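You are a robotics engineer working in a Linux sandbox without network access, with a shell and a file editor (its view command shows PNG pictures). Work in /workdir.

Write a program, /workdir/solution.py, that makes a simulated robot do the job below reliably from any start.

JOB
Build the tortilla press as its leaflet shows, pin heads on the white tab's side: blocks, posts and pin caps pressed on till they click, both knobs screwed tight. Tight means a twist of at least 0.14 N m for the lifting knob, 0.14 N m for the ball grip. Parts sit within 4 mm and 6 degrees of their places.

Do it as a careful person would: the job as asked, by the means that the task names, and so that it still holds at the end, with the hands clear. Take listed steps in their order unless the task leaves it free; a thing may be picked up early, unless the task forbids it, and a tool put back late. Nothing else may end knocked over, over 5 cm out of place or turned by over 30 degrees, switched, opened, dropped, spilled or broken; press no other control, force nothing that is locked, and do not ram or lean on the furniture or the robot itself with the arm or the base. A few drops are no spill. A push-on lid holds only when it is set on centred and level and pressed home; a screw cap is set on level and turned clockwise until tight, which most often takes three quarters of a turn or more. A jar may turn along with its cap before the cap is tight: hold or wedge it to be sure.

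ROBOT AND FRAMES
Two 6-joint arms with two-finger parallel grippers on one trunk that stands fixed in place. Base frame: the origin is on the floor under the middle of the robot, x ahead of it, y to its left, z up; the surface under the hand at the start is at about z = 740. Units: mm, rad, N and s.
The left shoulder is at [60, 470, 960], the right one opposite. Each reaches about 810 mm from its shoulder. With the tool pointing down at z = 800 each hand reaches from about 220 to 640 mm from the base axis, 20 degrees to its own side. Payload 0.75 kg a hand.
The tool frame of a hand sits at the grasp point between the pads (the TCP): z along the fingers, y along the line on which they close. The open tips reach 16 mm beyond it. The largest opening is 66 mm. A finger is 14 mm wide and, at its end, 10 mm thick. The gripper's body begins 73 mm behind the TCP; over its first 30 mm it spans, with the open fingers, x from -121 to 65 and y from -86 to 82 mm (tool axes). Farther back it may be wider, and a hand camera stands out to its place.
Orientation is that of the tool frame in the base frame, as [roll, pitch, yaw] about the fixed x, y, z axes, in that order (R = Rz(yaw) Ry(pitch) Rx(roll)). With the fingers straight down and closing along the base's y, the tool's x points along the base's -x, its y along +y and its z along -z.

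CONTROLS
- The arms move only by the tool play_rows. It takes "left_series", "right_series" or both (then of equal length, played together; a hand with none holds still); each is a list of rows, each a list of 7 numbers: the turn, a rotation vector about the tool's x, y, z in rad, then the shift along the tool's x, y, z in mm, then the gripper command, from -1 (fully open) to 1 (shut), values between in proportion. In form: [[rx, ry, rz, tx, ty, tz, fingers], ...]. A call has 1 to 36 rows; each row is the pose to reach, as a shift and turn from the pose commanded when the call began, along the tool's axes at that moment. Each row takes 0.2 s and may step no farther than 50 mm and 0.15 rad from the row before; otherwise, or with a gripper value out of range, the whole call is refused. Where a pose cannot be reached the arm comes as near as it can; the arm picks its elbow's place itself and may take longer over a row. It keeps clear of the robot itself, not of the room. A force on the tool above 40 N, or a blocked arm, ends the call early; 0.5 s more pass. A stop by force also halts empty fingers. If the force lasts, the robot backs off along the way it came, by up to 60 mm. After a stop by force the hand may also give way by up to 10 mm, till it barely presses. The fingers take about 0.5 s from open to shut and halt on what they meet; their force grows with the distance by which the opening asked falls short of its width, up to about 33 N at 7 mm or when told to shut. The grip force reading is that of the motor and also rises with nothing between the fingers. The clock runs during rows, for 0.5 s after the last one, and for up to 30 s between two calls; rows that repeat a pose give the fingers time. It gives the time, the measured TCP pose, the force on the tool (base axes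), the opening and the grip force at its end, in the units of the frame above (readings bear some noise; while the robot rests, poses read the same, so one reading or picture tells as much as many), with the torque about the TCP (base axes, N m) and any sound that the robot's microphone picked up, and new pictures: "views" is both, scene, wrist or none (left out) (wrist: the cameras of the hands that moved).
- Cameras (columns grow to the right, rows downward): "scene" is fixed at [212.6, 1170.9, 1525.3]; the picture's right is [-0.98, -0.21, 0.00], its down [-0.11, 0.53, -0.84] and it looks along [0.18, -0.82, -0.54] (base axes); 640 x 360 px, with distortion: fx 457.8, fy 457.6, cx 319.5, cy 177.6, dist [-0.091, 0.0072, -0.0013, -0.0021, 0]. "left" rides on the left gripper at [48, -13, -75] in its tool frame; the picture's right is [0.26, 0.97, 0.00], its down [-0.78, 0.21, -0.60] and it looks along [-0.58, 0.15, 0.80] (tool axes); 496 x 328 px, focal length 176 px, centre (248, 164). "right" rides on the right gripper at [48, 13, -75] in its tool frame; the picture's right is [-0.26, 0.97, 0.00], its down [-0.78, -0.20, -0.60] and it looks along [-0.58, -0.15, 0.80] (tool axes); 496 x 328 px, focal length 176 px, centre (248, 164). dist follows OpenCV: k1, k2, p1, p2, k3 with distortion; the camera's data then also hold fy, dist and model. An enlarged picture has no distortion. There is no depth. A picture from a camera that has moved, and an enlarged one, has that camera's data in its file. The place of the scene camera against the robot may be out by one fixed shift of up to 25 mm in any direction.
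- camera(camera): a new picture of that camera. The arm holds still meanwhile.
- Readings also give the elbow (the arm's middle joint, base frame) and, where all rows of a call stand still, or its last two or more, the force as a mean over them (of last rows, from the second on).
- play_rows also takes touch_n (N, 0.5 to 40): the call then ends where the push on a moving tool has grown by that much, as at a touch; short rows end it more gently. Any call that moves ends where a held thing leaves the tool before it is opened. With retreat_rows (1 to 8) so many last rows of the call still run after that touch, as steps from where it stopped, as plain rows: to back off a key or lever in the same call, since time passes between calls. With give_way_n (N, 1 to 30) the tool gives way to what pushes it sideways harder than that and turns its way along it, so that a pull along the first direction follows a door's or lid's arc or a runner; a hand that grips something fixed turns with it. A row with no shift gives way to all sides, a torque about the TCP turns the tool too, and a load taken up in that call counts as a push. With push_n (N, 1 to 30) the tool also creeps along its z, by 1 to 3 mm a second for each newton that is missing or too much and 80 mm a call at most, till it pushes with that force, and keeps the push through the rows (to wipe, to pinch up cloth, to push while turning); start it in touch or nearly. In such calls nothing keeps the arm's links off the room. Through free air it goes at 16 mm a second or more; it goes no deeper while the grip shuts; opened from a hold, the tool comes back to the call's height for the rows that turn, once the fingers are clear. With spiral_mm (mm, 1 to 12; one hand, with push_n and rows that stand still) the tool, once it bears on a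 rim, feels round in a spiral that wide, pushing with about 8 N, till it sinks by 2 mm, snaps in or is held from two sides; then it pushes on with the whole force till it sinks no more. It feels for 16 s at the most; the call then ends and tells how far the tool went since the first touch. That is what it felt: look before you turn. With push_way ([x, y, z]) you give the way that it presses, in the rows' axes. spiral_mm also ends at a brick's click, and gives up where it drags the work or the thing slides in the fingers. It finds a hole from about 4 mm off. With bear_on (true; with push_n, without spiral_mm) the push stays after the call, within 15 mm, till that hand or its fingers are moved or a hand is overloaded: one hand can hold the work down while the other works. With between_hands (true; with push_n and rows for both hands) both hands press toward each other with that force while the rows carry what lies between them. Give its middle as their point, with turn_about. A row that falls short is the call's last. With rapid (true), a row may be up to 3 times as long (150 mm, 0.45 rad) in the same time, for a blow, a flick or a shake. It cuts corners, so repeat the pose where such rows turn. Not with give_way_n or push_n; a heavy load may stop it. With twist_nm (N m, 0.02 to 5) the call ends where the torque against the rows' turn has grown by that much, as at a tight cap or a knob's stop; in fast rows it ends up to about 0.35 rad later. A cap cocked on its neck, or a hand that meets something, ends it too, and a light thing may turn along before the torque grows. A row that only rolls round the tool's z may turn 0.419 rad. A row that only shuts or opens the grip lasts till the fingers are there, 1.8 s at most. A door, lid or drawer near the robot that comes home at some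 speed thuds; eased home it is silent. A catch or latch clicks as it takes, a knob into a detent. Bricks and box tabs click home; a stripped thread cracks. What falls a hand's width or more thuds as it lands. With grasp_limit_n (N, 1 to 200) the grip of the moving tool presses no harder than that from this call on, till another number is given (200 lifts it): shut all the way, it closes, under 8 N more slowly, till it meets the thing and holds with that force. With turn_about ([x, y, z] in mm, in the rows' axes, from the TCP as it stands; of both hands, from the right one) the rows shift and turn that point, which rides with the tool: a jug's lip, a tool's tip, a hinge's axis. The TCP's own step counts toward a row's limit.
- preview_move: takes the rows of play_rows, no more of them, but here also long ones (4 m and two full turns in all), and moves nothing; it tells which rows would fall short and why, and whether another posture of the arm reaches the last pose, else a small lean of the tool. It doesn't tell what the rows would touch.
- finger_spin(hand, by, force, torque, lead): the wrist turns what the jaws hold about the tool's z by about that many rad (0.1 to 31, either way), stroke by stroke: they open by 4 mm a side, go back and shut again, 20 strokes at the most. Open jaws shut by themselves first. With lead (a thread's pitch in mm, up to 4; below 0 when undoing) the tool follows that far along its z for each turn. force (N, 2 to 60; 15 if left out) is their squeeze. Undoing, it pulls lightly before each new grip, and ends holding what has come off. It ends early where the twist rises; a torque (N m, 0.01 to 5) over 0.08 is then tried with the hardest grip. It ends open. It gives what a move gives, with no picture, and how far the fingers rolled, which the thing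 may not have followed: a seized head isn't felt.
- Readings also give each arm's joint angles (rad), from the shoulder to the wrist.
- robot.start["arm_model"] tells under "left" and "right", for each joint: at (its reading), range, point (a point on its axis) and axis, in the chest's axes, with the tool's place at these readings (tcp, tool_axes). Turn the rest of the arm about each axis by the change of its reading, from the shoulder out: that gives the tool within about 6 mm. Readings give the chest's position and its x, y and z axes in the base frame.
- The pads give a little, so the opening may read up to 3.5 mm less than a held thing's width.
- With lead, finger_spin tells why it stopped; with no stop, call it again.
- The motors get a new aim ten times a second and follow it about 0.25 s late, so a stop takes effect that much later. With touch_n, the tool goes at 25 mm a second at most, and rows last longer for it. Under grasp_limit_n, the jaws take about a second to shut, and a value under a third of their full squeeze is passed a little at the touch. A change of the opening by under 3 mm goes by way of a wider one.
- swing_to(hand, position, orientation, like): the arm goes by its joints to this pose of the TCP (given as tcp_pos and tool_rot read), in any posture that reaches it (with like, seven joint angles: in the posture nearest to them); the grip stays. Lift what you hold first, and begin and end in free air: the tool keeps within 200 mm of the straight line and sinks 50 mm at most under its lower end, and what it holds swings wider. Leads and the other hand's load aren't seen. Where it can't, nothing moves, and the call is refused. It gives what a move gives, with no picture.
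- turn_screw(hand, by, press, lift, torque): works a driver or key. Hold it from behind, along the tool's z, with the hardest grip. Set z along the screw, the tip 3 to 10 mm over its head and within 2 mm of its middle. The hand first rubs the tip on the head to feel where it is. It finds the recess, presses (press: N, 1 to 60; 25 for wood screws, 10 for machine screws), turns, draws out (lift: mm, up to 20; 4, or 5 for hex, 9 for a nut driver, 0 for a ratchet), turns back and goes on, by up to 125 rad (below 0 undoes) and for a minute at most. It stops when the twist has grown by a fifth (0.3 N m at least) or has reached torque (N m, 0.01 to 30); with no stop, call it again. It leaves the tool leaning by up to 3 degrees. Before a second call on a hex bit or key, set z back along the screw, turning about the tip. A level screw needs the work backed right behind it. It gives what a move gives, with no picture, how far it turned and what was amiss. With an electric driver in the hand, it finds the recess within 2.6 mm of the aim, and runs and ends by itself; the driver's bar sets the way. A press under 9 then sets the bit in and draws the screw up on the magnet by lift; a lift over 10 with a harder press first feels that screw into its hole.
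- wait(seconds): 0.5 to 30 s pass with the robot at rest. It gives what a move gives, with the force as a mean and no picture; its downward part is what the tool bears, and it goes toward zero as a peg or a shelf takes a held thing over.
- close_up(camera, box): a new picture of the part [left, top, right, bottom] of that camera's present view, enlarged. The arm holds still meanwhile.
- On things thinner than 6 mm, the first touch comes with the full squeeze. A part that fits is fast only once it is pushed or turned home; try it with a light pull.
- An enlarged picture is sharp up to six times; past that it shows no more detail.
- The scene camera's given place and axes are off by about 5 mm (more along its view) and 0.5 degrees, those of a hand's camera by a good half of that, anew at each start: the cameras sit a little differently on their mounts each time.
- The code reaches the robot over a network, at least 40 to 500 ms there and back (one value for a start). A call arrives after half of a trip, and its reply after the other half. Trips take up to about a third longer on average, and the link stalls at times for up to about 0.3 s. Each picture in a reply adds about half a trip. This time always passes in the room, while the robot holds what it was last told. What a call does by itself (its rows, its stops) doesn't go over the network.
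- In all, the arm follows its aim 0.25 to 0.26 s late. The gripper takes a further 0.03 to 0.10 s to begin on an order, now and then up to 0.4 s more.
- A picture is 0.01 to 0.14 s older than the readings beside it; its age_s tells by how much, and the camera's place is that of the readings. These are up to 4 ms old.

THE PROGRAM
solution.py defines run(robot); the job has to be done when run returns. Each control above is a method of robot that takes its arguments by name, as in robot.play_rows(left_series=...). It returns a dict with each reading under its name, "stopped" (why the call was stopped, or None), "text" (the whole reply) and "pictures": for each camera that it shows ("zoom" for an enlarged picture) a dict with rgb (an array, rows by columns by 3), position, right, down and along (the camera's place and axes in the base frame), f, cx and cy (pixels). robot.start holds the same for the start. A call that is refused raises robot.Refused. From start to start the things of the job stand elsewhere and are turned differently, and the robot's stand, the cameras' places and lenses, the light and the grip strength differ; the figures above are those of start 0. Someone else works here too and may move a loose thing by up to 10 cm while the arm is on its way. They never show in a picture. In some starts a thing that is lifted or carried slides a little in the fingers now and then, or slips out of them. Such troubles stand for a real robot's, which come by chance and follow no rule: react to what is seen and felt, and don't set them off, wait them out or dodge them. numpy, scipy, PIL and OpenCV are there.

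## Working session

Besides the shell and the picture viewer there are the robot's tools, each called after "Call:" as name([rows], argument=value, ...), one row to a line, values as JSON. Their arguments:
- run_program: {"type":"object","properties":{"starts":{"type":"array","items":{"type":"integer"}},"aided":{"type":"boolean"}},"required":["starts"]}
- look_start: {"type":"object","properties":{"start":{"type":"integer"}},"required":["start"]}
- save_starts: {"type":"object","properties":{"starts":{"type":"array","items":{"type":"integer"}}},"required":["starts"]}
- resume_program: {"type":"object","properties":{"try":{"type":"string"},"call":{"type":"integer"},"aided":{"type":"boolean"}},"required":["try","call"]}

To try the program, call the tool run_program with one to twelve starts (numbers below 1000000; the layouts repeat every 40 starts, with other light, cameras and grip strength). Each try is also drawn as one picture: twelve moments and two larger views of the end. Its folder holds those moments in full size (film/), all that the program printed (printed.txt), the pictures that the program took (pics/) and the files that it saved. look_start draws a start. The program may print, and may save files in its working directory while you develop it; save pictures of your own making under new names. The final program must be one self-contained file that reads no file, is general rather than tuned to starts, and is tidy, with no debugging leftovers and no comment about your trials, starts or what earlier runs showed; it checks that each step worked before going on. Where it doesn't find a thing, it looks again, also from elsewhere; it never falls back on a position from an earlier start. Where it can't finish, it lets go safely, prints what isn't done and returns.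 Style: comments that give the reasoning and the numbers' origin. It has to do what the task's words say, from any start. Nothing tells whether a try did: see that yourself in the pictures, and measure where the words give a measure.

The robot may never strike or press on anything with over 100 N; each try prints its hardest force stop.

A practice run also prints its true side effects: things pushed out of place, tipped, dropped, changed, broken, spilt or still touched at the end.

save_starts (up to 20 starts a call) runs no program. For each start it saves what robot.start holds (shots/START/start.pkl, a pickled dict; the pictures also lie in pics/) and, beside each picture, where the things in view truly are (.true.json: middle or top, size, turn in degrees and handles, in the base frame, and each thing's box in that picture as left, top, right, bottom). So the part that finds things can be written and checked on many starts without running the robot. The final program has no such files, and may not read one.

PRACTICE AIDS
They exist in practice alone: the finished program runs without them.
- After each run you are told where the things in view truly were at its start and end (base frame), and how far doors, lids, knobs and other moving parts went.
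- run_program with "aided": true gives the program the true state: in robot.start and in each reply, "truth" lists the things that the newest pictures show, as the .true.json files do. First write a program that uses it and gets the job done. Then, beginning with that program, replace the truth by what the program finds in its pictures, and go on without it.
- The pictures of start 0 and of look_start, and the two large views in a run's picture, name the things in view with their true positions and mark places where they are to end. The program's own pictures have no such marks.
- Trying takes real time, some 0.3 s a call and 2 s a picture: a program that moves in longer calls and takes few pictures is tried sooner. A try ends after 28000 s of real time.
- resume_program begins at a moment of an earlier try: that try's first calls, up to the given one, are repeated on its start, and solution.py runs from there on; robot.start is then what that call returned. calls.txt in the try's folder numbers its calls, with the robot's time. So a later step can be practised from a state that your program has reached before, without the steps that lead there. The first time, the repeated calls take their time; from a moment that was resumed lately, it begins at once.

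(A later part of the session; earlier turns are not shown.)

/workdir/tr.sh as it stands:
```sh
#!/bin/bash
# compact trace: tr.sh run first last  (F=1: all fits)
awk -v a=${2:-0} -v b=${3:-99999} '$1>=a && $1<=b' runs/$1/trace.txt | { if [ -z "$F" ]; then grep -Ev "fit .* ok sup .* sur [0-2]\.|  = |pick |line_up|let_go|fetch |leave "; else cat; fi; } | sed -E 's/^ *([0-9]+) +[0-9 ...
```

```bash
cd /workdir; cat src/h_skills.py
```

```text
# ----------------------------------------------------------------------------------------------
# Handling the parts
# ----------------------------------------------------------------------------------------------
TWIST = 0.26     # 0.14 N m is asked for; the reading includes up to 0.07 N m of the wrist's friction
SQUEEZE = 10.0   # in N, on the press while it is slid
DRAG = 6.0       # in N: it slides under about that much; its feet stand 110 mm from its middle


class Fitting:
    """A held part on its way into a seat on a host. It meets the host lead_in mm before it is home,
    with its nose (a point of its own). inward is the way in, in the seat's axes."""

    def __init__(self, arm, host, seat, lead_in, nose=(0, 0, 0), inward=-Z):
        self.arm, self.part, self.host, self.seat = arm, arm.held, host, seat
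        self.lead_in, self.own_nose, self.inward, self.aside = lead_in, np.array(nose, float), inward, np.zeros(2)
        arm.fitting = self

    @property
    def way(self):
        return (self.host.pose @ self.seat)[:3, :3] @ self.inward

    @property
    def nose(self):
        return apply(self.part.place.value, self.own_nose)

    def tool(self, short):
        return self.host.pose @ self.seat @ shift(*(np.r_[self.aside, 0] - short * self.inward)) @ inv(self.part.place.value)

    def miss(self):
        return apply(inv(self.host.pose @ self.seat) @ self.part.pose, self.own_nose) - self.own_nose

    def short(self):
        return -self.miss() @ self.inward


def lay(part, pose):
    """The plate, the lever or the disc lies level in its seat, within some mm of a pose on the press."""
    seat = HINGED[part.kind].seat if part.kind in HINGED else DISC_SEAT
    off = inv(seat) @ pose
    part.place.reset(seat @ frame(rot(yaw_of(off) * Z), (*off[:2, 3], 0)), spread_of([2, 2, 0.2], [0.1, 0.1, 1.5]))


def shake(part):
    """The plate or the lever may have swung round its hole."""
    part.place.loosen(carried(spread_of([1, 0.7, 0], [0, 0, 2.5]), shift(*-HINGED[part.kind].hole)))


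class Hands:
    def __init__(self, world):
        self.world, self.planner = world, Planner(world)

    def go(self, arm, goal, alone=True):
        if alone:
            self.world.park(self.world.other(arm))
        self.world.travel(arm, goal)

    def rise(self, arm, height=50):
        arm.glide(arm.raised(arm.pose, arm.pose[2, 3] + height))

    def spot(self, arm, part):
        for shifts, degrees in ((0, 0), (3, 3)):
            part.loosen([shifts, shifts, 0], [0, 0, degrees])
            if self.world.see(arm, part):
                if part.kind in UPRIGHTS and part.strayed and self.world.reverses(arm, part):
                    raise Trouble(f"the {part.kind} lies the other way round")
                return
        raise Trouble(f"the {part.kind} is not where it was", lost=part)

    # Taking and leaving
    def come_down(self, arm, guide, tool, opening, width):
        """Brings the open fingers down round something of a width. The tool's pose is given in the
        frame of a thing that the camera goes by."""
        def above(lift):
            return moved(guide.pose @ tool, lift * Z)

        look = self.see_work if guide.kind == "base" else self.spot
        arm.opening = opening
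        self.go(arm, above(55))
        if guide.holder:
            self.see_work(arm, guide.holder)
        look(arm, guide)
        # The fingertips wait above all that they might brush while the hand is lined up.
        narrow, obstacles = hand(round(max(width - 12, 0))), self.world.obstacles()
        clear = next((lift for lift in range(15, 55, 4) if gap_between(narrow, above(lift), obstacles, 5) >= 5), 55)
        arm.close_in(above(clear), -Z, 3.0)
        look(arm, guide)
        arm.close_in(above(clear), -Z, 1.2)
        arm.glide(above(0))

    def straddle(self, part, take):
        """Gives the tool's pose in the part's frame."""
        hold = inv(part.pose) @ take.pose @ take.grip.pose
        self.come_down(take.arm, part, hold, take.grip.opening, take.grip.width)
        return hold

    def grasp(self, part, take):
        """Shuts the fingers on a part where it stands."""
        arm, grip, hold = take.arm, take.grip, self.straddle(part, take)
        arm.set_fingers(0, grasp_limit_n=200)
        if not -4.5 < arm.gap - grip.width < 2:
            raise Trouble(f"the fingers missed the {part.kind}", lost=part)
        arm.held, arm.hold, arm.taken_from = part, hold @ inv(grip.pose) @ grip.square.pose, part.holder
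        part.ride_on(arm)
        if grip is not grip.square:
            part.place.reset(inv(arm.hold), carried(spread_of(2, 2), inv(arm.hold @ shift(z=PINCH))))
        # The pads centre the part and square it to their faces.
        at_pads = arm.hold @ shift(z=PINCH)
        part.place.loosen(carried(spread_of([0.7, 3, 0.5], [5, 2, 8]), inv(at_pads)))
        pose, rates = part.place.value @ at_pads, carry(at_pads) @ part.place.rates
        self.world.belief.observe(rates[[1, 3, 5]], own_difference(pose, shift(z=PINCH))[[1, 3, 5]], [0.3, 0.8 * DEG, 0.8 * DEG])

    def pick(self, part, take):
        self.grasp(part, take)
        take.arm.load, take.arm.fitting = part, None
        self.rise(take.arm, 30)
        self.check_load(take.arm)

    def see_load(self, arm):
        """Parts slide along the pads and swing between them, now and then by much."""
        world, part, pads = self.world, arm.held, shift(z=PINCH)

        def slack(shifts, degrees):
            spread = carried(spread_of([shifts, 0.1, shifts], [0.2, degrees, 0.2]), inv(pads) @ part.place.value)
            # The lever is carried level, so it doesn't slide lengthwise, and its ends hardly show.
            scale = np.r_[0.1 if part.kind == "lever" else 1, np.ones(5)]
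            return spread * np.outer(scale, scale)

        if part.kind == "ball" and arm.fitting:
            part.place.loosen(carried(spread_of(0, [6, 6, 0]), shift(z=-BALL)))
        for shifts, degrees in ((0.5, 1.5), (4, 10)):
            part.place.loosen(slack(shifts, degrees))
            if world.see(arm, part):
                return True
        down = -arm.pose[2, :3] * [1, 0, 1]
        places = [shift(*drop * down) @ pads @ turn(degrees * DEG * Y) @ inv(pads) @ inv(arm.hold)
                  for drop in (0, 10, 22) for degrees in (0, 25, -25, 55, -55, 85, -85)]
        picture = arm.shoot(np.vstack([apply(arm.pose @ place, part.shape.corners) for place in places]), 5)
        guesses = [(arm.pose @ place, slack(4, 10) + spread_of(0.5, 0.3)) for place in places]
        _, fit = world.best_of(arm, part, part.shape, picture, guesses)
        if fit.support < least_support(part):
            return False
        part.place.reset(arm.mount.value @ fit.pose, spread_of(1, 2))
        return world.see(arm, part)

    def check_load(self, arm):
        if not self.see_load(arm):
            raise Trouble(f"the {arm.held.kind} can't be seen in the fingers")
        slip = own_difference(shift(z=PINCH), arm.held.place.value @ arm.hold @ shift(z=PINCH))
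        if np.linalg.norm(slip[:3]) > 9 or np.linalg.norm(slip[3:5]) > 15 * DEG:
            raise Trouble(f"the {arm.held.kind} has slid in the fingers")

    def let_go(self, arm, holder=None, room=8):
        arm.held.ride_on(holder)
        arm.held = arm.load = None
        arm.set_fingers(arm.gap + room)

    def fetch(self, part, host, puts):
        """Gets a part into a hand that can do one of these puts. Gives the hand, and the seat on
        the host as the part is turned."""
        seats = [inv(host.pose) @ put.pose for put in puts]
        for stops in range(6):
            cost, take, put, direct = self.planner.plan(part, puts, RELAY * (1 + stops))
            if np.isinf(cost):
                raise Trouble(f"no hand can take the {part.kind} to its place")
            alike = inv(take.pose) @ part.pose
            self.pick(part, take)
            if direct:
                return take.arm, seats[puts.index(put)] @ alike
            self.set_down(take.arm, put.pose @ alike)
        raise Trouble(f"the {part.kind} didn't get to the right hand")

    def set_down(self, arm, goal):
        part, planned = arm.load, arm.load.place.value

        def tool(above):
            return moved(goal, above * Z) @ inv(part.place.value)

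        self.go(arm, tool(25))
        self.see_load(arm)
        if np.linalg.norm(own_difference(inv(planned), inv(part.place.value)) * [1, 1, 1, 40, 40, 40]) > 10:
            raise Trouble(f"the {part.kind} has slid in the fingers")
        arm.close_in(tool(8), -Z, 3.0)
        arm.glide(tool(-1), 25)
        self.let_go(arm, room=12)
        self.rise(arm, 55)
        part.place.reset(moved(goal, (part.pose - goal)[:3, 3] * [1, 1, 0]), 0 * np.eye(6))
        part.loosen([4, 4, 1], [1, 1, 4])
        self.spot(arm, part)

    def move_aside(self, part, host, puts, shun):
        """If it can be done, the part is put down by the hand and the grip for one of its later puts."""
        if np.isfinite(self.planner.plan(part, puts, RELAY)[0]):
            arm, _ = self.fetch(part, host, puts)
        else:
            take = cheapest(self.planner.takes(part))
            if take.arm is None:
                raise Trouble(f"no hand can take the {part.kind} out of the way")
            arm = take.arm
            self.pick(part, take)
        self.set_down(arm, self.planner.aside(arm, shun))

    def withdraw(self, arm):
        """After some trouble: takes a load back out of its seat, lets go of anything else, and rises."""
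        fitting = arm.fitting
        if arm.load:
            if fitting and np.linalg.norm(fitting.miss()) < fitting.lead_in + 10:
                arm.glide(moved(arm.pose, min(fitting.short() - fitting.lead_in - 10, 0) * fitting.way), 30)
        elif arm.held:
            self.let_go(arm, arm.taken_from)
        elif arm.opening < arm.gap - EMPTY:
            arm.set_fingers(arm.gap + 8)
        arm.fitting = None
        if arm.pose[2, 3] < TABLE + 150:
            self.rise(arm, 25 if arm.load else 60)

    # Fitting
    def see_work(self, arm, host, touched=False):
        """The press slides under 3 N, so after a touch it may stand anywhere near its old place."""
        if host.holder:
            self.see_work(arm, host.holder, touched)
        for shifts, degrees in ((1.5, 0.7) if touched else (0, 0), (5, 2.5), (12, 6))[:2 if host.holder else 3]:
            host.loosen([shifts, shifts, 0], [0, 0, degrees])
            # The load may hide nearly all of it.
            if self.world.see(arm, host) or self.world.in_sight(arm, host) < 100:
                return
        raise Trouble(f"the {host.kind} is not where it was", lost=host)

    def look_at(self, fitting, touched=False):
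        self.see_work(fitting.arm, fitting.host, touched)
        self.check_load(fitting.arm)

    def line_up(self, fitting, above=25):
        """Carries the load to the mouth of its seat, looking at both on the way."""
        self.go(fitting.arm, moved(fitting.tool(fitting.lead_in + 8), above * Z))
        self.look_at(fitting)
        fitting.arm.close_in(fitting.tool(fitting.lead_in + 8), fitting.way, 2.5)
        self.look_at(fitting)

    def rub(self, fitting, shorts, sways):
        """Moves the load through some depths, swayed to the sides, so that it drops off a rim."""
        aside, path = fitting.aside, []
        for short, sway in zip(shorts, sways):
            fitting.aside = aside + sway
            path.append(fitting.arm.solve(fitting.tool(short)))
        fitting.aside = aside
        fitting.arm.follow(path + 2 * [fitting.arm.solve(fitting.tool(shorts[-1]))])

    def enter(self, fitting, depth, play=(1.2, 1.2), sway=0.0):
        """Tries the mouth till the load goes some mm in. It fits within play mm to either side of
        a place that is known to about 1 mm. Each miss makes the places round it less likely."""
        arm, start = fitting.arm, fitting.aside
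        places = np.array(list(itertools.product(np.arange(-3.5, 3.6, 0.5), repeat=2)))

        def fits(place):
            return np.exp(-0.5 * (((places - place) / play) ** 2).sum(1))

        def inside():
            return fitting.short() < fitting.lead_in - depth / 2

        odds = 1 / (1 + (places ** 2).sum(1) / 3) ** 2.5
        for _ in range(12):
            fitting.aside = start + max(places, key=lambda place: odds @ fits(place))
            arm.close_in(fitting.tool(fitting.lead_in + 3), fitting.way, 0.9, fitting.nose, tries=4)
            if sway:
                self.rub(fitting, fitting.lead_in + np.linspace(1, 1 - depth, 17), ring(sway, 16, 0, 4 * np.pi)[:, :2] * [0, 1])
            for more in (0, 1):
                arm.glide(fitting.tool(fitting.lead_in - depth - more), 20)
                if inside():
                    break
            tried = fitting.miss()[:2] - start
            self.see_work(arm, fitting.host, touched=True)
            # A pin is best seen while its tip is free.
            if fitting.part.kind not in PIN_LENGTH:
                self.check_load(arm)
            if inside():
                # It is in, so it is nearly where it belongs, whatever the pictures say.
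                now = fitting.miss()[:2]
                fitting.aside = now + np.clip((fitting.aside + start + tried) / 2 - now, -1.5, 1.5)
                return
            odds *= 1 - 0.85 * fits(tried)
            arm.glide(fitting.tool(fitting.lead_in + 5))
            self.look_at(fitting)
        raise Trouble(f"the {fitting.part.kind} doesn't go in")

    def lay_down(self, fitting):
        """Lowers the plate or the lever into its seat, and inches its hole into line with the others."""
        arm, fitting.aside = fitting.arm, np.zeros(2)
        arm.glide(fitting.tool(-1.5), 20)
        for _ in range(2):
            self.see_work(arm, fitting.host, touched=True)
            off = fitting.miss()[0]
            if abs(off) < 0.9:
                break
            arm.creep(fitting.tool(-1.5), -np.sign(off) * (fitting.host.pose @ fitting.seat)[:3, 0], fitting.nose)
        self.leave(fitting)

    def leave(self, fitting):
        self.let_go(fitting.arm, fitting.host)
        self.inspect(fitting.arm, fitting.part, fitting.part.place.value)

    def inspect(self, arm, part, pose):
        """Looks from above, past the open fingers, at a part that was left in a pose on the press."""
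        lay(part, pose)
        self.rise(arm)
        arm.opening = OPEN
        self.rise(arm)
        self.see_work(arm, part.holder, touched=True)
        self.spot(arm, part)

    def centre(self, part, take, slide):
        """Brings the fingers down where they would hold the plate or the lever if it lay straight.
        Shut lightly, they swing it there. Then they slide it along the press by so many mm."""
        arm, grip, base, seat = take.arm, take.grip, part.holder, HINGED[part.kind].seat
        along, across, _ = apply(inv(seat) @ part.place.value, grip.pose[:3, 3]) - grip.pose[:3, 3]
        self.come_down(arm, base, seat @ shift(along) @ grip.pose, min(grip.opening + 2 * abs(across), OPEN), grip.width)
        arm.set_fingers(0, grasp_limit_n=12)
        if abs(arm.gap - grip.width) > 4:
            raise Trouble(f"the fingers missed the {part.kind}", lost=part)
        if slide:
            arm.creep(moved(arm.pose, slide * base.pose[:3, 0]), np.sign(slide) * base.pose[:3, 0])
        arm.set_fingers(arm.gap + 10, grasp_limit_n=200)
        self.inspect(arm, part, seat @ shift(along + slide))

    def reach(self, prod, host, way, alone=True):
        """Brings the shut fingers to 11 mm before the place where a prod bears on a part of the
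        host. Gives the poses of the tool for so many mm past that touch."""
        arm, tool = prod.arm, inv(host.pose) @ prod.pose @ prod.grip.pose

        def past(distance):
            return host.pose @ moved(tool, distance * way)

        arm.opening = 0.0
        self.go(arm, moved(past(-12), 30 * Z), alone)
        self.see_work(arm, host)
        arm.close_in(past(-12), host.pose[:3, :3] @ way, 3.0)
        self.see_work(arm, host)
        arm.close_in(past(-11), host.pose[:3, :3] @ way, 1.5)
        return past

    def slide(self, base, prods, way):
        """Takes the press through some poses on the table, squeezed by its ends between both hands."""
        arms, tools = [prod.arm for prod in prods], [prod.grip.pose for prod in prods]
        inwards, sinks = [-np.sign(tool[0, 3]) * X for tool in tools], np.zeros(2)
        for prod, inward in zip(prods, inwards):
            self.reach(prod, base, inward, alone=prod is prods[0])

        def play(poses, pasts, squeezes, motion=np.zeros(6)):
            """Each hand leans towards the other, so that the squeeze doesn't turn the press. The arms
            give way by up to 3.5 mm for each N, so each also leans by its half of the table's drag."""
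            moves, drag = {}, DRAG * motion / (np.linalg.norm(motion * [1, 1, 1, 0, 0, 110]) + 1e-9)
            force = drag[:3] @ poses[-1][:3, :3]
            torque = drag[5] * 110 ** 2 - np.cross(sum(tools)[:3, 3] / 2, force)[2]
            for arm, tool, other, inward, sink in zip(arms, tools, tools[::-1], inwards, sinks):
                span = (other - tool)[:3, 3] * [1, 1, 0]
                half = force / 2 + np.cross(span, Z) * torque / (span @ span)
                path = [arm.solve(pose @ moved(tool, past * inward - sink * Z)) for pose, past in zip(poses, pasts)]
                forces = [pose[:3, :3] @ (squeeze * unit(span) + half) for pose, squeeze in zip(poses, squeezes)]
                aims = arm.commands(path, forces)
                moves[arm] = [between(arm.command, aims[0], share) for share in (1 / 3, 2 / 3)] + aims
            self.world.link.play(moves)
            # A hand that climbs by 14 mm slips over the board's edge, so it is aimed that much lower.
            climbed = np.array([(arm.pose - base.pose @ tool)[2, 3] for arm, tool in zip(arms, tools)])
            sinks[:] = np.clip(sinks + 0.5 * (climbed - 1), 0, 7)

        def feel():
            """The press is where the hands are. Tells by how much they are too near each other, or too far."""
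            own, there = (np.array([pose[:2, 3] for pose in pair]) for pair in (tools, [arm.pose for arm in arms]))
            R = rot((np.arctan2(*(own[1] - own[0])) - np.arctan2(*(there[1] - there[0]))) * Z)
            base.place.value = frame(R, np.r_[there.mean(0) - R[:2, :2] @ own.mean(0), base.pose[2, 3]])
            return abs(np.linalg.norm(there[1] - there[0]) - np.linalg.norm(own[1] - own[0]))

        try:
            play(10 * [base.pose], (-8, -6, -4, -3, -2, -1, 0, 0, 0, 0), 5 * (0,) + (2, 4, 7, SQUEEZE, SQUEEZE))
            # The faces are where the hands have met them.
            tools = [moved(tool, inward * ((inv(base.pose) @ arm.pose - tool)[:3, 3] @ inward))
                     for arm, tool, inward in zip(arms, tools, inwards)]
            start, lead, most = base.pose, np.zeros(3), np.array([15, 15, 8])
            for goal in way[[12, -1]]:
                # Legs of 40 mm at the most, at the hands too. The aim leads by what the press has trailed.
                motion = difference(start, goal)
                legs = int((np.linalg.norm(motion[:3]) + 130 * abs(motion[5])) / 40) + 1
                for poses in np.split(np.array([between(start, goal, share) for share in np.linspace(0, 1, 8 * legs + 1)[1:]]), legs):
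                    play([slid(pose, lead) for pose in poses], 8 * [0], 8 * [SQUEEZE], motion)
                    if feel() > 12:
                        raise Trouble("the press has slipped from between the hands")
                    lead = np.clip(lead + 0.6 * difference(base.pose, poses[-1])[[0, 1, 5]] / (1, 1, DEG), -most, most)
                start = goal
        finally:
            feel()
            base.loosen([4, 4, 0], [0, 0, 2])
            tools, sinks[:] = [inv(base.pose) @ arm.pose for arm in arms], 0
            play(7 * [base.pose], (0, 0, 0, -3, -7, -11, -12), (6, 3, 0, 0, 0, 0, 0))
        for arm in arms:
            self.rise(arm, 90)

    def screw(self, part):
        """Turns a knob that stands on its stud clockwise till it is tight, stroke by stroke. Most of
        the way it runs under a light grip. But pads that go on round a knob that is down roll it out
        sideways, hard enough to tear the posts off. So the last radian goes in small steps."""
        take, half = self.planner.stroke(part)
        arm, width, thread = take.arm, take.grip.width, 2 * np.pi * THREADS[part.kind]
        hold = self.straddle(part, take)
        axis, middle, first = (part.pose @ hold)[:3, 3], arm.command, min(part.turned, thread)

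        def roll(opening, squeeze, angle, step):
            """The first row lasts till the fingers are there."""
            arm.opening, start = opening, own_difference(middle, arm.command)[5]
            angles = np.linspace(start, angle, int(abs(angle - start) / step) + 2)
            arm.play([middle @ turn(a * Z) for a in (start, *angles, angle)], grasp_limit_n=squeeze)
            if not opening and abs(arm.gap - width) > 4:
                raise Trouble(f"the fingers missed the {part.kind}", lost=part)

        def tighten():
            """One stroke with the hardest grip. The twist rises by 0.1 N m in 0.15 rad once the knob is down."""
            angle, twists = -half, [0.0]
            while angle < half:
                step = 0.03 if twists[-1] > 0.11 else 0.07
                angle, part.turned = angle + step, part.turned + step
                roll(0.0, 200, angle, 0.1)
                twists.append(arm.twist)
                # Where the pads slip before that much, a long pull at nearly as much will do.
                if sum(twists[-2:]) / 2 >= TWIST or len(twists) > 12 and min(twists[-12:]) >= TWIST - 0.05:
                    return True
            return False

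        while part.turned < 2 * thread:
            # The hand sinks with the knob, and is drawn back to the axis that friction takes it from.
            sunk = (min(part.turned, thread) - first) * PITCH / (2 * np.pi)
            roll(width + 9, 200, -half, 0.4)
            middle = moved(middle, np.clip(0.5 * (axis - sunk * Z - arm.pose[:3, 3]), -1.5, 1.5))
            stroke = min(2 * half, thread - 0.9 - part.turned)
            if stroke > 0.1:
                part.turned += stroke
                roll(0.0, 240 / width, stroke - half, 0.28)
            elif tighten():
                arm.set_fingers(width + 9)
                return arm
        part.turned = thread
        raise Trouble(f"the {part.kind} doesn't get tight")
```

```bash
cd /workdir; W=190 ./tr.sh 038_start98 448 640 | head -230
```

```text
448 left lever hole [-2.7 0.8] tail [-2.7 -0.9]
448 #### step pin lever
448 slide_press (Placing)
448 slide base8 (Placing)
448 plan short pin20 5.2 left width 17 0.5/24 > 2.4/24 [374.2 183.1 812.3] cpu 0.2
448 straighten lever 5 1.60
448 centre lever12 Hold 2.66
448 travel left [417.6 363.6 877.2]
451 close_in left [417.7 363.5 845.3] None 1.4/-2.0/0.3 [0.3 -1.3 2] F [-1.1 0.7 1.4]
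454 close_in left [417.6 363.4 845.3] None 1.5/-1.0/0.5 0.6/0.9/0.5 [-0.3 0.5 -0.9] F [-0.2 -0.1 2.4]
455 glide left [417.6 363.4 822.3] left [0 -0.4 -1.2] F [0 -0.4 3.6] 
456 fingers left 0 gap 19.4
460 fingers left 29.4 gap 29.6
461 glide left [417 360.4 872.7] left [0.1 0.2 -0.9] F [0.8 -0.4 -5.7] 
462 glide left [416.9 360.2 923.5] left [-0.1 0.4 -1.4] F [1.3 -1.3 -5.2] 
464 left lever hole [-1.4 -0.6] tail [-1.4 -0.7]
464 thread Placing -1.42
464 plan short pin20 5.2 left width 17 0.5/24 > 2.4/24 [374.4 182.7 812.3] cpu 0.2
464 grasp short pin20 Hold
464 travel left [527.3 57.1 824.4]
468 close_in left [527.7 56.6 792] None 1.0/2.0/0.5 [0.4 0.9 -2] F [-2.7 2.7 3.1]
470 close_in left [527.8 56.6 792] None 0.2/1.3/0.2 [0.2 0.2 -1.3] F [-2.4 3.9 2.4]
471 glide left [527.8 56.6 769] left [0.9 -1 1.4] F [-1.1 2.2 2.2] 
472 fingers left 0 gap 15.4
473 glide left [526.8 57.6 797.1] left [1.7 -1.4 2.9] F [4.9 -4.9 -6.3] 
474 travel left [306.7 182 846.8]
478 close_in left [306.2 182.5 821.9] None 1.2/-0.2/0.4 [-0.2 -0.1 1.2] F [-3.1 5.5 2.7]
480 enter Fitting 8 (2 2)
481 close_in left [311.1 182.5 821.7] None 0.3/-0.8/0.3 [-0.8 0.2 -0.1] F [-3.6 4.3 2.7]
482 > play_rows {} heard: pop
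482 glide left [322.1 182.6 821.7] left [4.1 2.2 0.5] F [-7.6 7.3 2.6] miss [2.2 1 -60.1] turn [-0.3 0 -0.2]
483 glide left [323.1 182.6 821.7] left [5.1 2.5 0.7] F [-6.9 4.8 2] miss [2.5 1.2 -60.1] turn [-0.3 0 -0.2]
485 glide left [309.9 181.9 821.8] left [-1.4 2.6 -1] F [3.6 -6.2 -5.6] miss [2.7 -0.7 -67.7] turn [-0.2 0 -0.3]
488 close_in left [311.4 182.6 821.5] None 0.4/0.0/0.2 [0 0.2 0.3] F [-3.1 4.8 1.5]
489 glide left [322.4 182.7 821.5] left [0.3 0.3 -0.1] F [-2.1 3.5 2.1] miss [-0.3 0 -56.3] turn [-0.1 -0.1 0]
491 glide left [333.1 182.9 821.5] left [-0.1 -0.1 -1] F [-3.2 5.2 2.4] miss [-0.7 -0.9 -44.9] turn [-0.1 -0.1 0]
493 glide left [344.3 183.5 821.5] left [-0.2 0.1 -0.3] F [-3.5 3.7 2.6] miss [-0.9 -0.1 -33.8] turn [-0.1 -0.1 0]
495 fingers left 21.4 gap 21.5
496 glide left [344.7 183.2 871.6] left [-0.5 -0.5 -0.1] F [0 -0.7 -6.3] 
496 press_again 
496 review 
496 overlook [418.67 275.78 787.96] 240 (left right)
496 travel left [413.2 287.7 950.5]
500 gap_at_head left long pin19
501 reviewed plate hole [2 0.9] tail [2 1.4] lever hole [-1.6 -8.7] tail [-1.2 3.9] base [418.9 275.9] -89.4
501 reach Hold base8 [-0 -0 -1]
501 travel left [401 183.7 884.7]
504 close_in left [400.7 183.5 854.7] None 1.5/1.8/0.5 [-1.1 1 -1.8] F [-0.9 1.4 2]
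506 close_in left [400.7 183.5 853.7] None 0.8/0.5/0.1 [-0.4 0.7 -0.5] F [1.3 -0.3 2.9]
507 glide left [400.7 183.5 838.7] left [0.5 -0.2 0.2] F [-1.1 0.6 4.3] 
508 glide left [400.7 183.5 835.7] left [-0.1 0.8 -0.6] F [-0.4 -0.2 3.7] 
509 glide left [400.8 182.7 886.3] left [1.2 -0.2 0.5] F [2.4 -0.8 -5] 
509 review 
509 overlook [418.71 275.69 787.95] 240 (left right)
509 travel left [413.3 287.6 950.5]
513 gap_at_head left long pin19
514 reviewed plate hole [1.9 0.9] tail [1.9 1.2] lever hole [-1.3 -10.8] tail [-0.4 8.6] base [419.2 276] -89.4
514 reach Hold base8 [-0 -0 -1]
514 travel left [439.4 184.2 884.6]
517 close_in left [438.4 183.8 854.6] None 0.7/-0.5/0.2 [0.1 -0.7 0.5] F [-2.1 2.9 1.6]
519 close_in left [438.3 183.9 853.6] None 0.3/0.7/0.1 [-0.2 0.2 -0.7] F [0.8 0 2.8]
520 glide left [438.3 183.9 838.6] left [-0.4 0.5 -5.1] F [-0.1 0.9 14.8] 
521 glide left [438.2 183.9 835.6] left [-0.5 0.6 -8] F [-3.5 2.5 18.9] 
522 glide left [438.7 183.3 893.6] left [1 -0.4 1.3] F [1.7 -0.1 -5.5] 
522 review 
522 overlook [418.37 275.8 787.93] 240 (left right)
522 travel left [413 287.7 950.5]
526 gap_at_head left long pin19
527 reviewed plate hole [1.8 1.1] tail [1.8 1.4] lever hole [-1.3 -10.6] tail [-0.4 8.7] base [418.8 275.9] -89.4
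527 reach Hold base8 [-0 -0 -1]
527 travel left [385.9 366.3 847]
530 close_in left [385.7 366.1 817] None 1.6/-0.5/0.1 [-0.5 -1.5 0.5] F [-0.8 0.9 1.3]
532 close_in left [385.7 366.1 816] None 0.4/0.2/0.1 [0.3 0.3 -0.2] F [0.1 -1.7 3.6]
533 glide left [385.7 366.1 801] left [-0.9 -0.1 -4.3] F [-5.9 0.2 19.3] 
534 glide left [385.7 366.1 798] left [-1 -0.1 -7.1] F [-8.5 0.6 27.4] 
535 glide left [386.7 366.2 855] left [0.9 -1.9 0.1] F [0 -0.4 -6.5] 
535 review 
535 overlook [418.6 275.63 787.93] 240 (left right)
535 travel left [413.3 287.5 950.5]
539 gap_at_head left long pin19
540 reviewed plate hole [1.8 0.9] tail [1.8 1.1] lever hole [-1.1 -10.7] tail [-0.2 8.7] base [419.1 275.9] -89.4
540 reach Hold base8 [-0 -0 -1]
540 travel left [452.9 368.2 847]
543 close_in left [452.6 368.3 817] None 0.5/0.2/0.4 [0.4 0.2 -0.2] F [1.4 -0.7 2.7]
547 close_in left [452.5 368.3 816] None 2.5/-2.5/0.6 1.5/0.8/0.3 1.1/1.4/0.4 [-1 0.4 -1.4] F [1.6 -0.6 3.1]
548 glide left [452.5 368.3 801] left [-0.1 -0 -4.7] F [-3 0.2 9.2] 
549 glide left [452.5 368.3 798] left [-0.2 -0.1 -7.4] F [0.6 0.8 14.5] 
550 glide left [452.7 368.4 855.4] left [1 -0.2 0.6] F [1.4 -0.8 -4.5] 
550 review 
550 overlook [418.67 275.96 787.91] 240 (left right)
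550 travel left [413.4 287.8 950.5]
554 gap_at_head left long pin19
555 reviewed plate hole [1.9 1] tail [1.9 1.3] lever hole [-1.2 -10.6] tail [-0.2 8.7] base [418.9 275.6] -89.4
555 reach Hold base8 [-0 -0 -1]
555 travel left [399 182.2 885.9]
558 close_in left [398.7 182.5 855.9] None 1.8/1.7/0.5 [-0.6 1.7 -1.7] F [1.2 -0.5 2.9]
560 close_in left [398.8 182.6 854.9] None 0.8/-0.2/0.1 [0.2 0.8 0.2] F [-0.6 2.6 1.8]
561 glide left [398.8 182.6 839.9] left [0.1 0.7 -0.8] F [0.9 -0.9 2.7] 
562 glide left [398.8 182.6 836.9] left [0.2 0.4 -0.9] F [0.6 -0.2 3.4] 
563 glide left [398.6 182.1 887.8] left [0.5 -0.8 0.6] F [1.5 -1.4 -4.8] 
563 review 
563 overlook [418.8 275.95 787.91] 240 (left right)
563 travel left [413.5 287.8 950.4]
567 gap_at_head left long pin19
568 reviewed plate hole [1.8 0.9] tail [1.8 1.2] lever hole [-1.2 -11] tail [-0.1 10] base [419.1 275.8] -89.4
568 reach Hold base8 [-0 -0 -1]
568 travel left [439.2 184 884.6]
571 close_in left [438.8 184 854.6] None 1.0/-0.7/0.2 [1 -0.1 0.7] F [-2.6 2.7 1.4]
573 close_in left [438.9 184.1 853.6] None 0.7/0.0/0.2 [-0.4 -0.6 -0] F [-1.6 2.7 1.4]
574 glide left [438.8 184.1 838.6] left [-1.1 0.2 -5.1] F [-1.4 0.1 13.1] 
575 glide left [438.8 184.1 835.6] left [-1.2 0.3 -8] F [-1.4 2.3 17.1] 
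576 glide left [440 183.8 893.6] left [1.5 -0.5 1.5] F [1 -1.6 -4.8] 
576 review 
576 overlook [418.81 275.88 787.9] 240 (left right)
576 travel left [413.5 287.7 950.4]
580 gap_at_head left long pin19
581 reviewed plate hole [1.9 0.9] tail [1.9 1.2] lever hole [-1.2 -11.1] tail [-0.1 9.9] base [418.9 275.7] -89.5
581 reach Hold base8 [-0 -0 -1]
581 travel left [386.1 366.2 846.9]
584 close_in left [385.9 366 816.9] None 0.4/-0.3/0.2 [-0.4 -0.2 0.3] F [0.9 -0.8 3.4]
586 close_in left [386 366 815.9] None 0.9/-0.4/0.3 [0.9 -0.1 0.4] F [-0.8 -0.2 2]
587 glide left [385.9 366 800.9] left [-2 0 -4.5] F [-1.9 -0.3 15.5] 
588 glide left [385.9 366 797.9] left [-2.4 -0 -7.2] F [-7.6 1.5 28] 
589 glide left [388.3 366 855.1] left [0.1 -0.7 0] F [1.3 0.8 -5.6] 
589 review 
589 overlook [418.76 275.52 787.9] 240 (left right)
589 travel left [413.5 287.4 950.4]
593 gap_at_head left long pin19
594 reviewed plate hole [1.9 0.8] tail [1.9 1.2] lever hole [-1.3 -11.1] tail [-0.2 9.9] base [419 275.6] -89.4
594 reach Hold base8 [-0 -0 -1]
594 travel left [453 367.9 847]
597 close_in left [452.8 368 816.9] None 1.1/0.9/0.6 [-0.7 -0.8 -0.9] F [1.3 -0.7 3]
600 close_in left [452.7 368.1 815.9] None 2.0/-1.7/0.7 0.9/0.6/0.3 [-0.8 0.1 -0.6] F [-1.5 0.5 1.4]
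601 glide left [452.6 368.1 800.9] left [-1.4 0.2 -4.6] F [1.9 -0.2 8.9] 
602 glide left [452.6 368.1 797.9] left [-1.4 0.2 -7.4] F [-0.4 0.7 13] 
603 glide left [454 367.9 855.4] left [0.1 0.1 -0.5] F [3.5 0.5 -5.4] 
603 review 
603 overlook [418.82 275.78 814.55] 240 (left right)
603 travel left [413.6 287.6 977.1]
607 gap_at_head left long pin19
608 reviewed plate hole [1.9 1.1] tail [1.9 1.4] lever hole [-1 -10.6] tail [0.1 9.9] base [418.7 275.5] -89.5
608 #### step pin lever
608 push_home short pin20
608 reach Hold base8 [0 1 0]
608 travel left [325.4 182.8 854.6]
610 fit base FAIL sup 0.58 sur 1.2 det 0.00 n 172 d [1.6 0.1 0.4] [0 -0.1 -0.2]
611 fit base FAIL sup 0.57 sur 0.5 det 0.00 n 159 d [2 0.2 0.2] [0 0 -0.5]
612 fit base FAIL sup 0.57 sur 0.3 det 0.00 n 140 d [2 0.2 0.1] [0 0.1 -0.5]
612 !! Trouble('the base is not where it was') 
612 !! Trouble('the base is not where it was') 
612 #### TROUBLE Trouble('the base is not where it was') see_work:226 < reach:334 < push_home:348 < pin:297
612 recover 
612 withdraw left
613 glide left [324.4 180.2 915] left [0.2 0.3 -0.4] F [1.4 -0.6 -4.9] 
613 withdraw right
613 look_again base8
613 overlook [418.86 275.56 784.54] 272.08 (left right) 0
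613 travel left [406.4 287.4 978.3]
615 search fallen=True
615 review 
615 overlook [418.56 275.16 814.63] 240 (left right)
615 travel left [413.3 287 977.2]
619 gap_at_head left long pin19
620 reviewed plate hole [1.9 1.1] tail [1.9 1.3] lever hole [-1.1 -10.7] tail [-0.1 9.9] base [418.7 275.5] -89.5
620 #### step pin lever
620 push_home short pin20
620 reach Hold base8 [0 1 0]
620 travel left [325.4 182.7 854.3]
622 fit base FAIL sup 0.57 sur 1.3 det 0.00 n 174 d [2 -0.1 0.5] [0 -0.2 -0.3]
623 fit base FAIL sup 0.57 sur 0.6 det 0.00 n 161 d [2.2 -0.1 0.2] [0.1 0.1 -0.4]
624 fit base FAIL sup 0.57 sur 0.4 det 0.00 n 142 d [2.4 -0 0.2] [0.1 0.1 -0.6]
624 !! Trouble('the base is not where it was') 
624 !! Trouble('the base is not where it was') 
624 #### TROUBLE Trouble('the base is not where it was') see_work:226 < reach:334 < push_home:348 < pin:297
624 recover 
624 withdraw left
625 glide left [325.3 181 915.4] left [0.4 0.2 -0] F [1.2 -1 -4.7] 
625 withdraw right
625 look_again base8
625 overlook [418.83 275.5 784.21] 272.08 (left right) 0
625 travel left [406.3 287.3 978]
627 search fallen=True
627 review 
627 overlook [418.53 275.39 814.41] 240 (left right)
627 travel left [413.3 287.2 976.9]
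631 gap_at_head left long pin19
632 reviewed plate hole [1.9 1.1] tail [1.9 1.3] lever hole [-1.1 -10.7] tail [-0 9.9] base [418.5 275.5] -89.5
632 #### step pin lever
632 push_home short pin20
632 reach Hold base8 [0 1 0]
632 travel left [324.8 182.7 852.8]
635 close_in left [324.9 181.9 822.9] None 0.5/1.3/0.3 [1.3 0.3 -0.4] F [-4.5 4.2 2]
636 fit base FAIL sup 0.58 sur 1.0 det 0.05 n 174 d [0.8 -0.3 0.5] [-0.1 -0.1 0]
638 close_in left [325.4 181 822.9] None 0.7/-0.3/0.3 [-0.3 0.7 -0.2] F [-4.4 4.6 0.6]
639 glide left [343.3 181.1 822.8] left [5.4 3 -0.4] F [-9.4 4.3 3.7] 
640 glide left [350.1 181.2 822.8] left [8.9 5.9 -1] F [-11.9 5.1 5.8] 
```

```bash
cd /workdir; W=230 ./tr.sh 038_start65 640 700 | head -100
```

```text
644 close_in right [375.8 108.5 785.3] None 1.5/0.6/0.2 1.1/0.2/0.3 0.8/-0.9/0.4 [-1 0.6 -0.3] F [-5.4 -12.8 2.5]
645 glide right [383.7 109.3 785.3] left [2.1 -0.4 1.3] F [-6.3 -14 3.3] miss [-0.2 1.4 3.6] turn [0.1 -0.3 0.1]
647 pinch Fitting left function 4
648 both [('right',array([-6.31,-11.22,1.64]),array([386.9,108.7,785.4])),('left',array([-4.29,4.25,3.69]),array([504.7,127.1,789.1]))] miss [-1.3 -0.4 -1.4] turn [0.2 0.2 0.2]
649 > play_rows {} heard: snap
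649 both [('right',array([-4.58,-4.09,1.92]),array([387 ,109.2,785])),('left',array([-4.84,4.47,-0.3]),array([501.6,127.2,789.1]))] miss [-1 0.1 -1.6] turn [0.1 0.1 0.2]
650 both [('right',array([-1.12,-1.3 ,-1.25]),array([386.7,109.4,785.2])),('left',array([5.91,-3.42,0.26]),array([501.5,127.5,787]))] miss [-0.7 -0 -1.3] turn [-0.1 0.3 0]
651 fingers right 20.4 gap 20.5
652 glide left [516.9 129.1 786.2] left [2.1 -0.4 1.7] F [-12.4 7.3 2.2] 
653 glide left [514.8 129.5 834.5] left [-0.5 -1.1 0.2] F [1.2 0.1 -5.8] 
654 glide right [388.8 109.2 835.6] left [-1.2 0.2 0.6] F [1.4 4.4 -5.8] 
654 #### step cap
654 straighten plate 3.50
654 straighten lever 4.50
654 slide_press (Capping Placing)
654 slide base8 (Capping Placing)
654 plan cap22 5.0 right width 16 0.7/24 > 0.4/24 [509.4 -117.1 748] False cpu 0.8
654 plan ball17 inf
654 plan ball17 0.0 right width 30 0.0/0 > 0.0/0 [362.6 -96.6 822.4] cpu 0.1
654 plan cap22 5.5 right width 16 0.7/24 > 0.4/24 [509.4 -117.1 748] False cpu 0.9
654 plan ball17 inf
654 plan ball17 0.0 right width 30 0.0/0 > 0.0/0 [353.8 -116.9 822.4] cpu 0.1
654 move_aside ball17 base8 (Hold) (([430.88 210.12 741.83] 185) ([404.21 210.12 741.83] 185) ([377.55 210.12 741.83] 185) ([350.88 210.12 741.83] 185))
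654 plan ball17 0.0 right width 30 0.0/0 > 0.0/0 [362.6 -96.6 822.4] cpu 0.1
654 plan ball17 0.0 right width 30 0.0/0 > 0.0/0 [362.6 -96.6 822.4] cpu 0.1
654 grasp ball17 Hold
654 travel left [330 440 1010]
655 travel right [326.3 -14.4 826.9]
658 close_in right [326.1 -14.2 799.1] None 0.7/-0.8/0.3 [-0.5 -0.5 0.8] F [-1 -1.6 1.5]
660 close_in right [326.1 -14.2 799.2] None 0.9/0.5/0.2 [-0.5 -0.7 -0.5] F [1.9 2.1 2.4]
661 glide right [326.1 -14.2 772.2] left [-0.1 -0.2 -0.1] F [1.7 2.7 3.3] 
662 fingers right 0 gap 28.4
663 glide right [326.2 -14.2 801.8] left [-0.2 -0.2 1.1] F [2.2 3.9 -5] 
664 set_down right [330 -61 740]
664 travel right [329.8 -60.8 796.3]
667 close_in right [329.7 -60.7 779.1] None 1.1/-0.6/0.2 [0.9 -0.6 0.6] F [-0.8 -0.5 2.7]
668 glide right [329.7 -60.7 770.1] left [1.2 -0 -2] F [-0.4 -1.4 8.9] 
669 fingers right 40.4 gap 40.5
670 glide right [328.1 -60.4 827.1] left [0.3 1.5 1.4] F [-0.1 0 -5.9] 
671 SLIDE to [350.9 10.1] 96.1 via [350.9 210.1] [('left',array([130.,-47.,23]),array([-0.41,0.23,-0.88]),np.float64(0.2)),('right',array([-129.,0.,23]),array([0.67,-0 ,-0.74]),np.float64(1.6))]
671 reach Hold base8 [-1 -0 -0] alone=True
671 travel right [330 -440 1010]
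672 travel left [463.1 356.6 794.2]
675 close_in left [462.8 356.7 764.2] None 1.5/1.7/0.4 [1.1 -1.6 1.2] F [-7.8 0.8 3.9]
677 close_in left [462.9 355.7 764.2] None 1.3/0.8/0.1 [0.1 -0.7 1.4] F [-7.9 0.9 2.4]
677 reach Hold base8 [1 0 0] alone=False
677 travel right [446 69.9 795.2]
678 > play_rows {} heard: pop,pop
680 close_in right [445.4 69.6 765.1] None 1.7/0.6/0.4 [1.1 0.7 -1.3] F [-5.4 -5.8 2.8]
682 close_in right [445.2 70.6 765.1] None 1.4/0.5/0.2 [-1.1 0.3 -1] F [-11.1 -9.6 4]
683 both [('left',array([-1.7,9.4,2.6]),array([463.8,342.9,764.6])),('right',array([-8.9,-19.2,3.3]),array([452.3,80.3,768.9]))]
684 both [('left',array([13.2,8.9,-6.5]),array([420.4,344.7,765.1])),('right',array([14.9,3.6,-7.9]),array([408.8,79.5,766.3]))]
685 both [('left',array([13.3,12.1,-5.3]),array([383.4,345 ,765.5])),('right',array([12.9,2.1,-7.4]),array([371.2,78.7,766.5]))]
686 both [('left',array([-4.9,13.8,5.2]),array([386.1,307.1,765.8])),('right',array([7.8,4.2,-4.3]),array([363.9,52 ,774.9]))]
687 both [('left',array([-4.7,16.9,6.6]),array([387.4,276.6,766])),('right',array([4.6,2.9,0.7]),array([362.4,23.7,776.5]))]
688 both [('left',array([-5.9,17 ,5.3]),array([386.4,239.6,766.1])),('right',array([5 ,3.3,1.8]),array([362.5,-12.1,777]))]
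689 both [('left',array([-5.9,18.7,1.6]),array([388 ,205.2,766.8])),('right',array([3.1,1.2,2.8]),array([365.7,-46.8,776.4]))]
690 both [('left',array([-4.1,19.2,2.6]),array([384.7,171.3,767.2])),('right',array([3.7,0.4,5]),array([366.6,-82.4,775.6]))]
691 both [('left',array([-7.1,20.5,3.2]),array([387.1,138.7,767.2])),('right',array([3.5,-0.8,4.7]),array([366 ,-115.6,774.2]))]
692 both [('left',array([8.5,-4.9,-5.4]),array([384.9,149.3,769.1])),('right',array([5.6,3.6,-8.3]),array([368.8,-128.3,773.6]))]
693 glide left [384.9 149.3 859.1] left [-1.1 1.1 -2.2] F [-0.2 -0.1 -5.3] 
694 glide right [368.5 -128.5 863.8] left [0.8 3.2 3.9] F [1.3 1.2 -6] 
694 review 
694 overlook [352.85 10.65 787.54] 240 (left right)
694 travel right [330 -440 1010]
695 travel left [345.6 22.4 947.7]
699 fit lever FAIL sup 0.33 sur 1.6 det 0.09 n 352 d [-0.9 0.4 1.9] [0.1 0 -0.7]
700 fit lever FAIL sup 0.33 sur 1.8 det 0.07 n 352 d [-0.5 -0.4 2.3] [0.1 0 -0.1]
```

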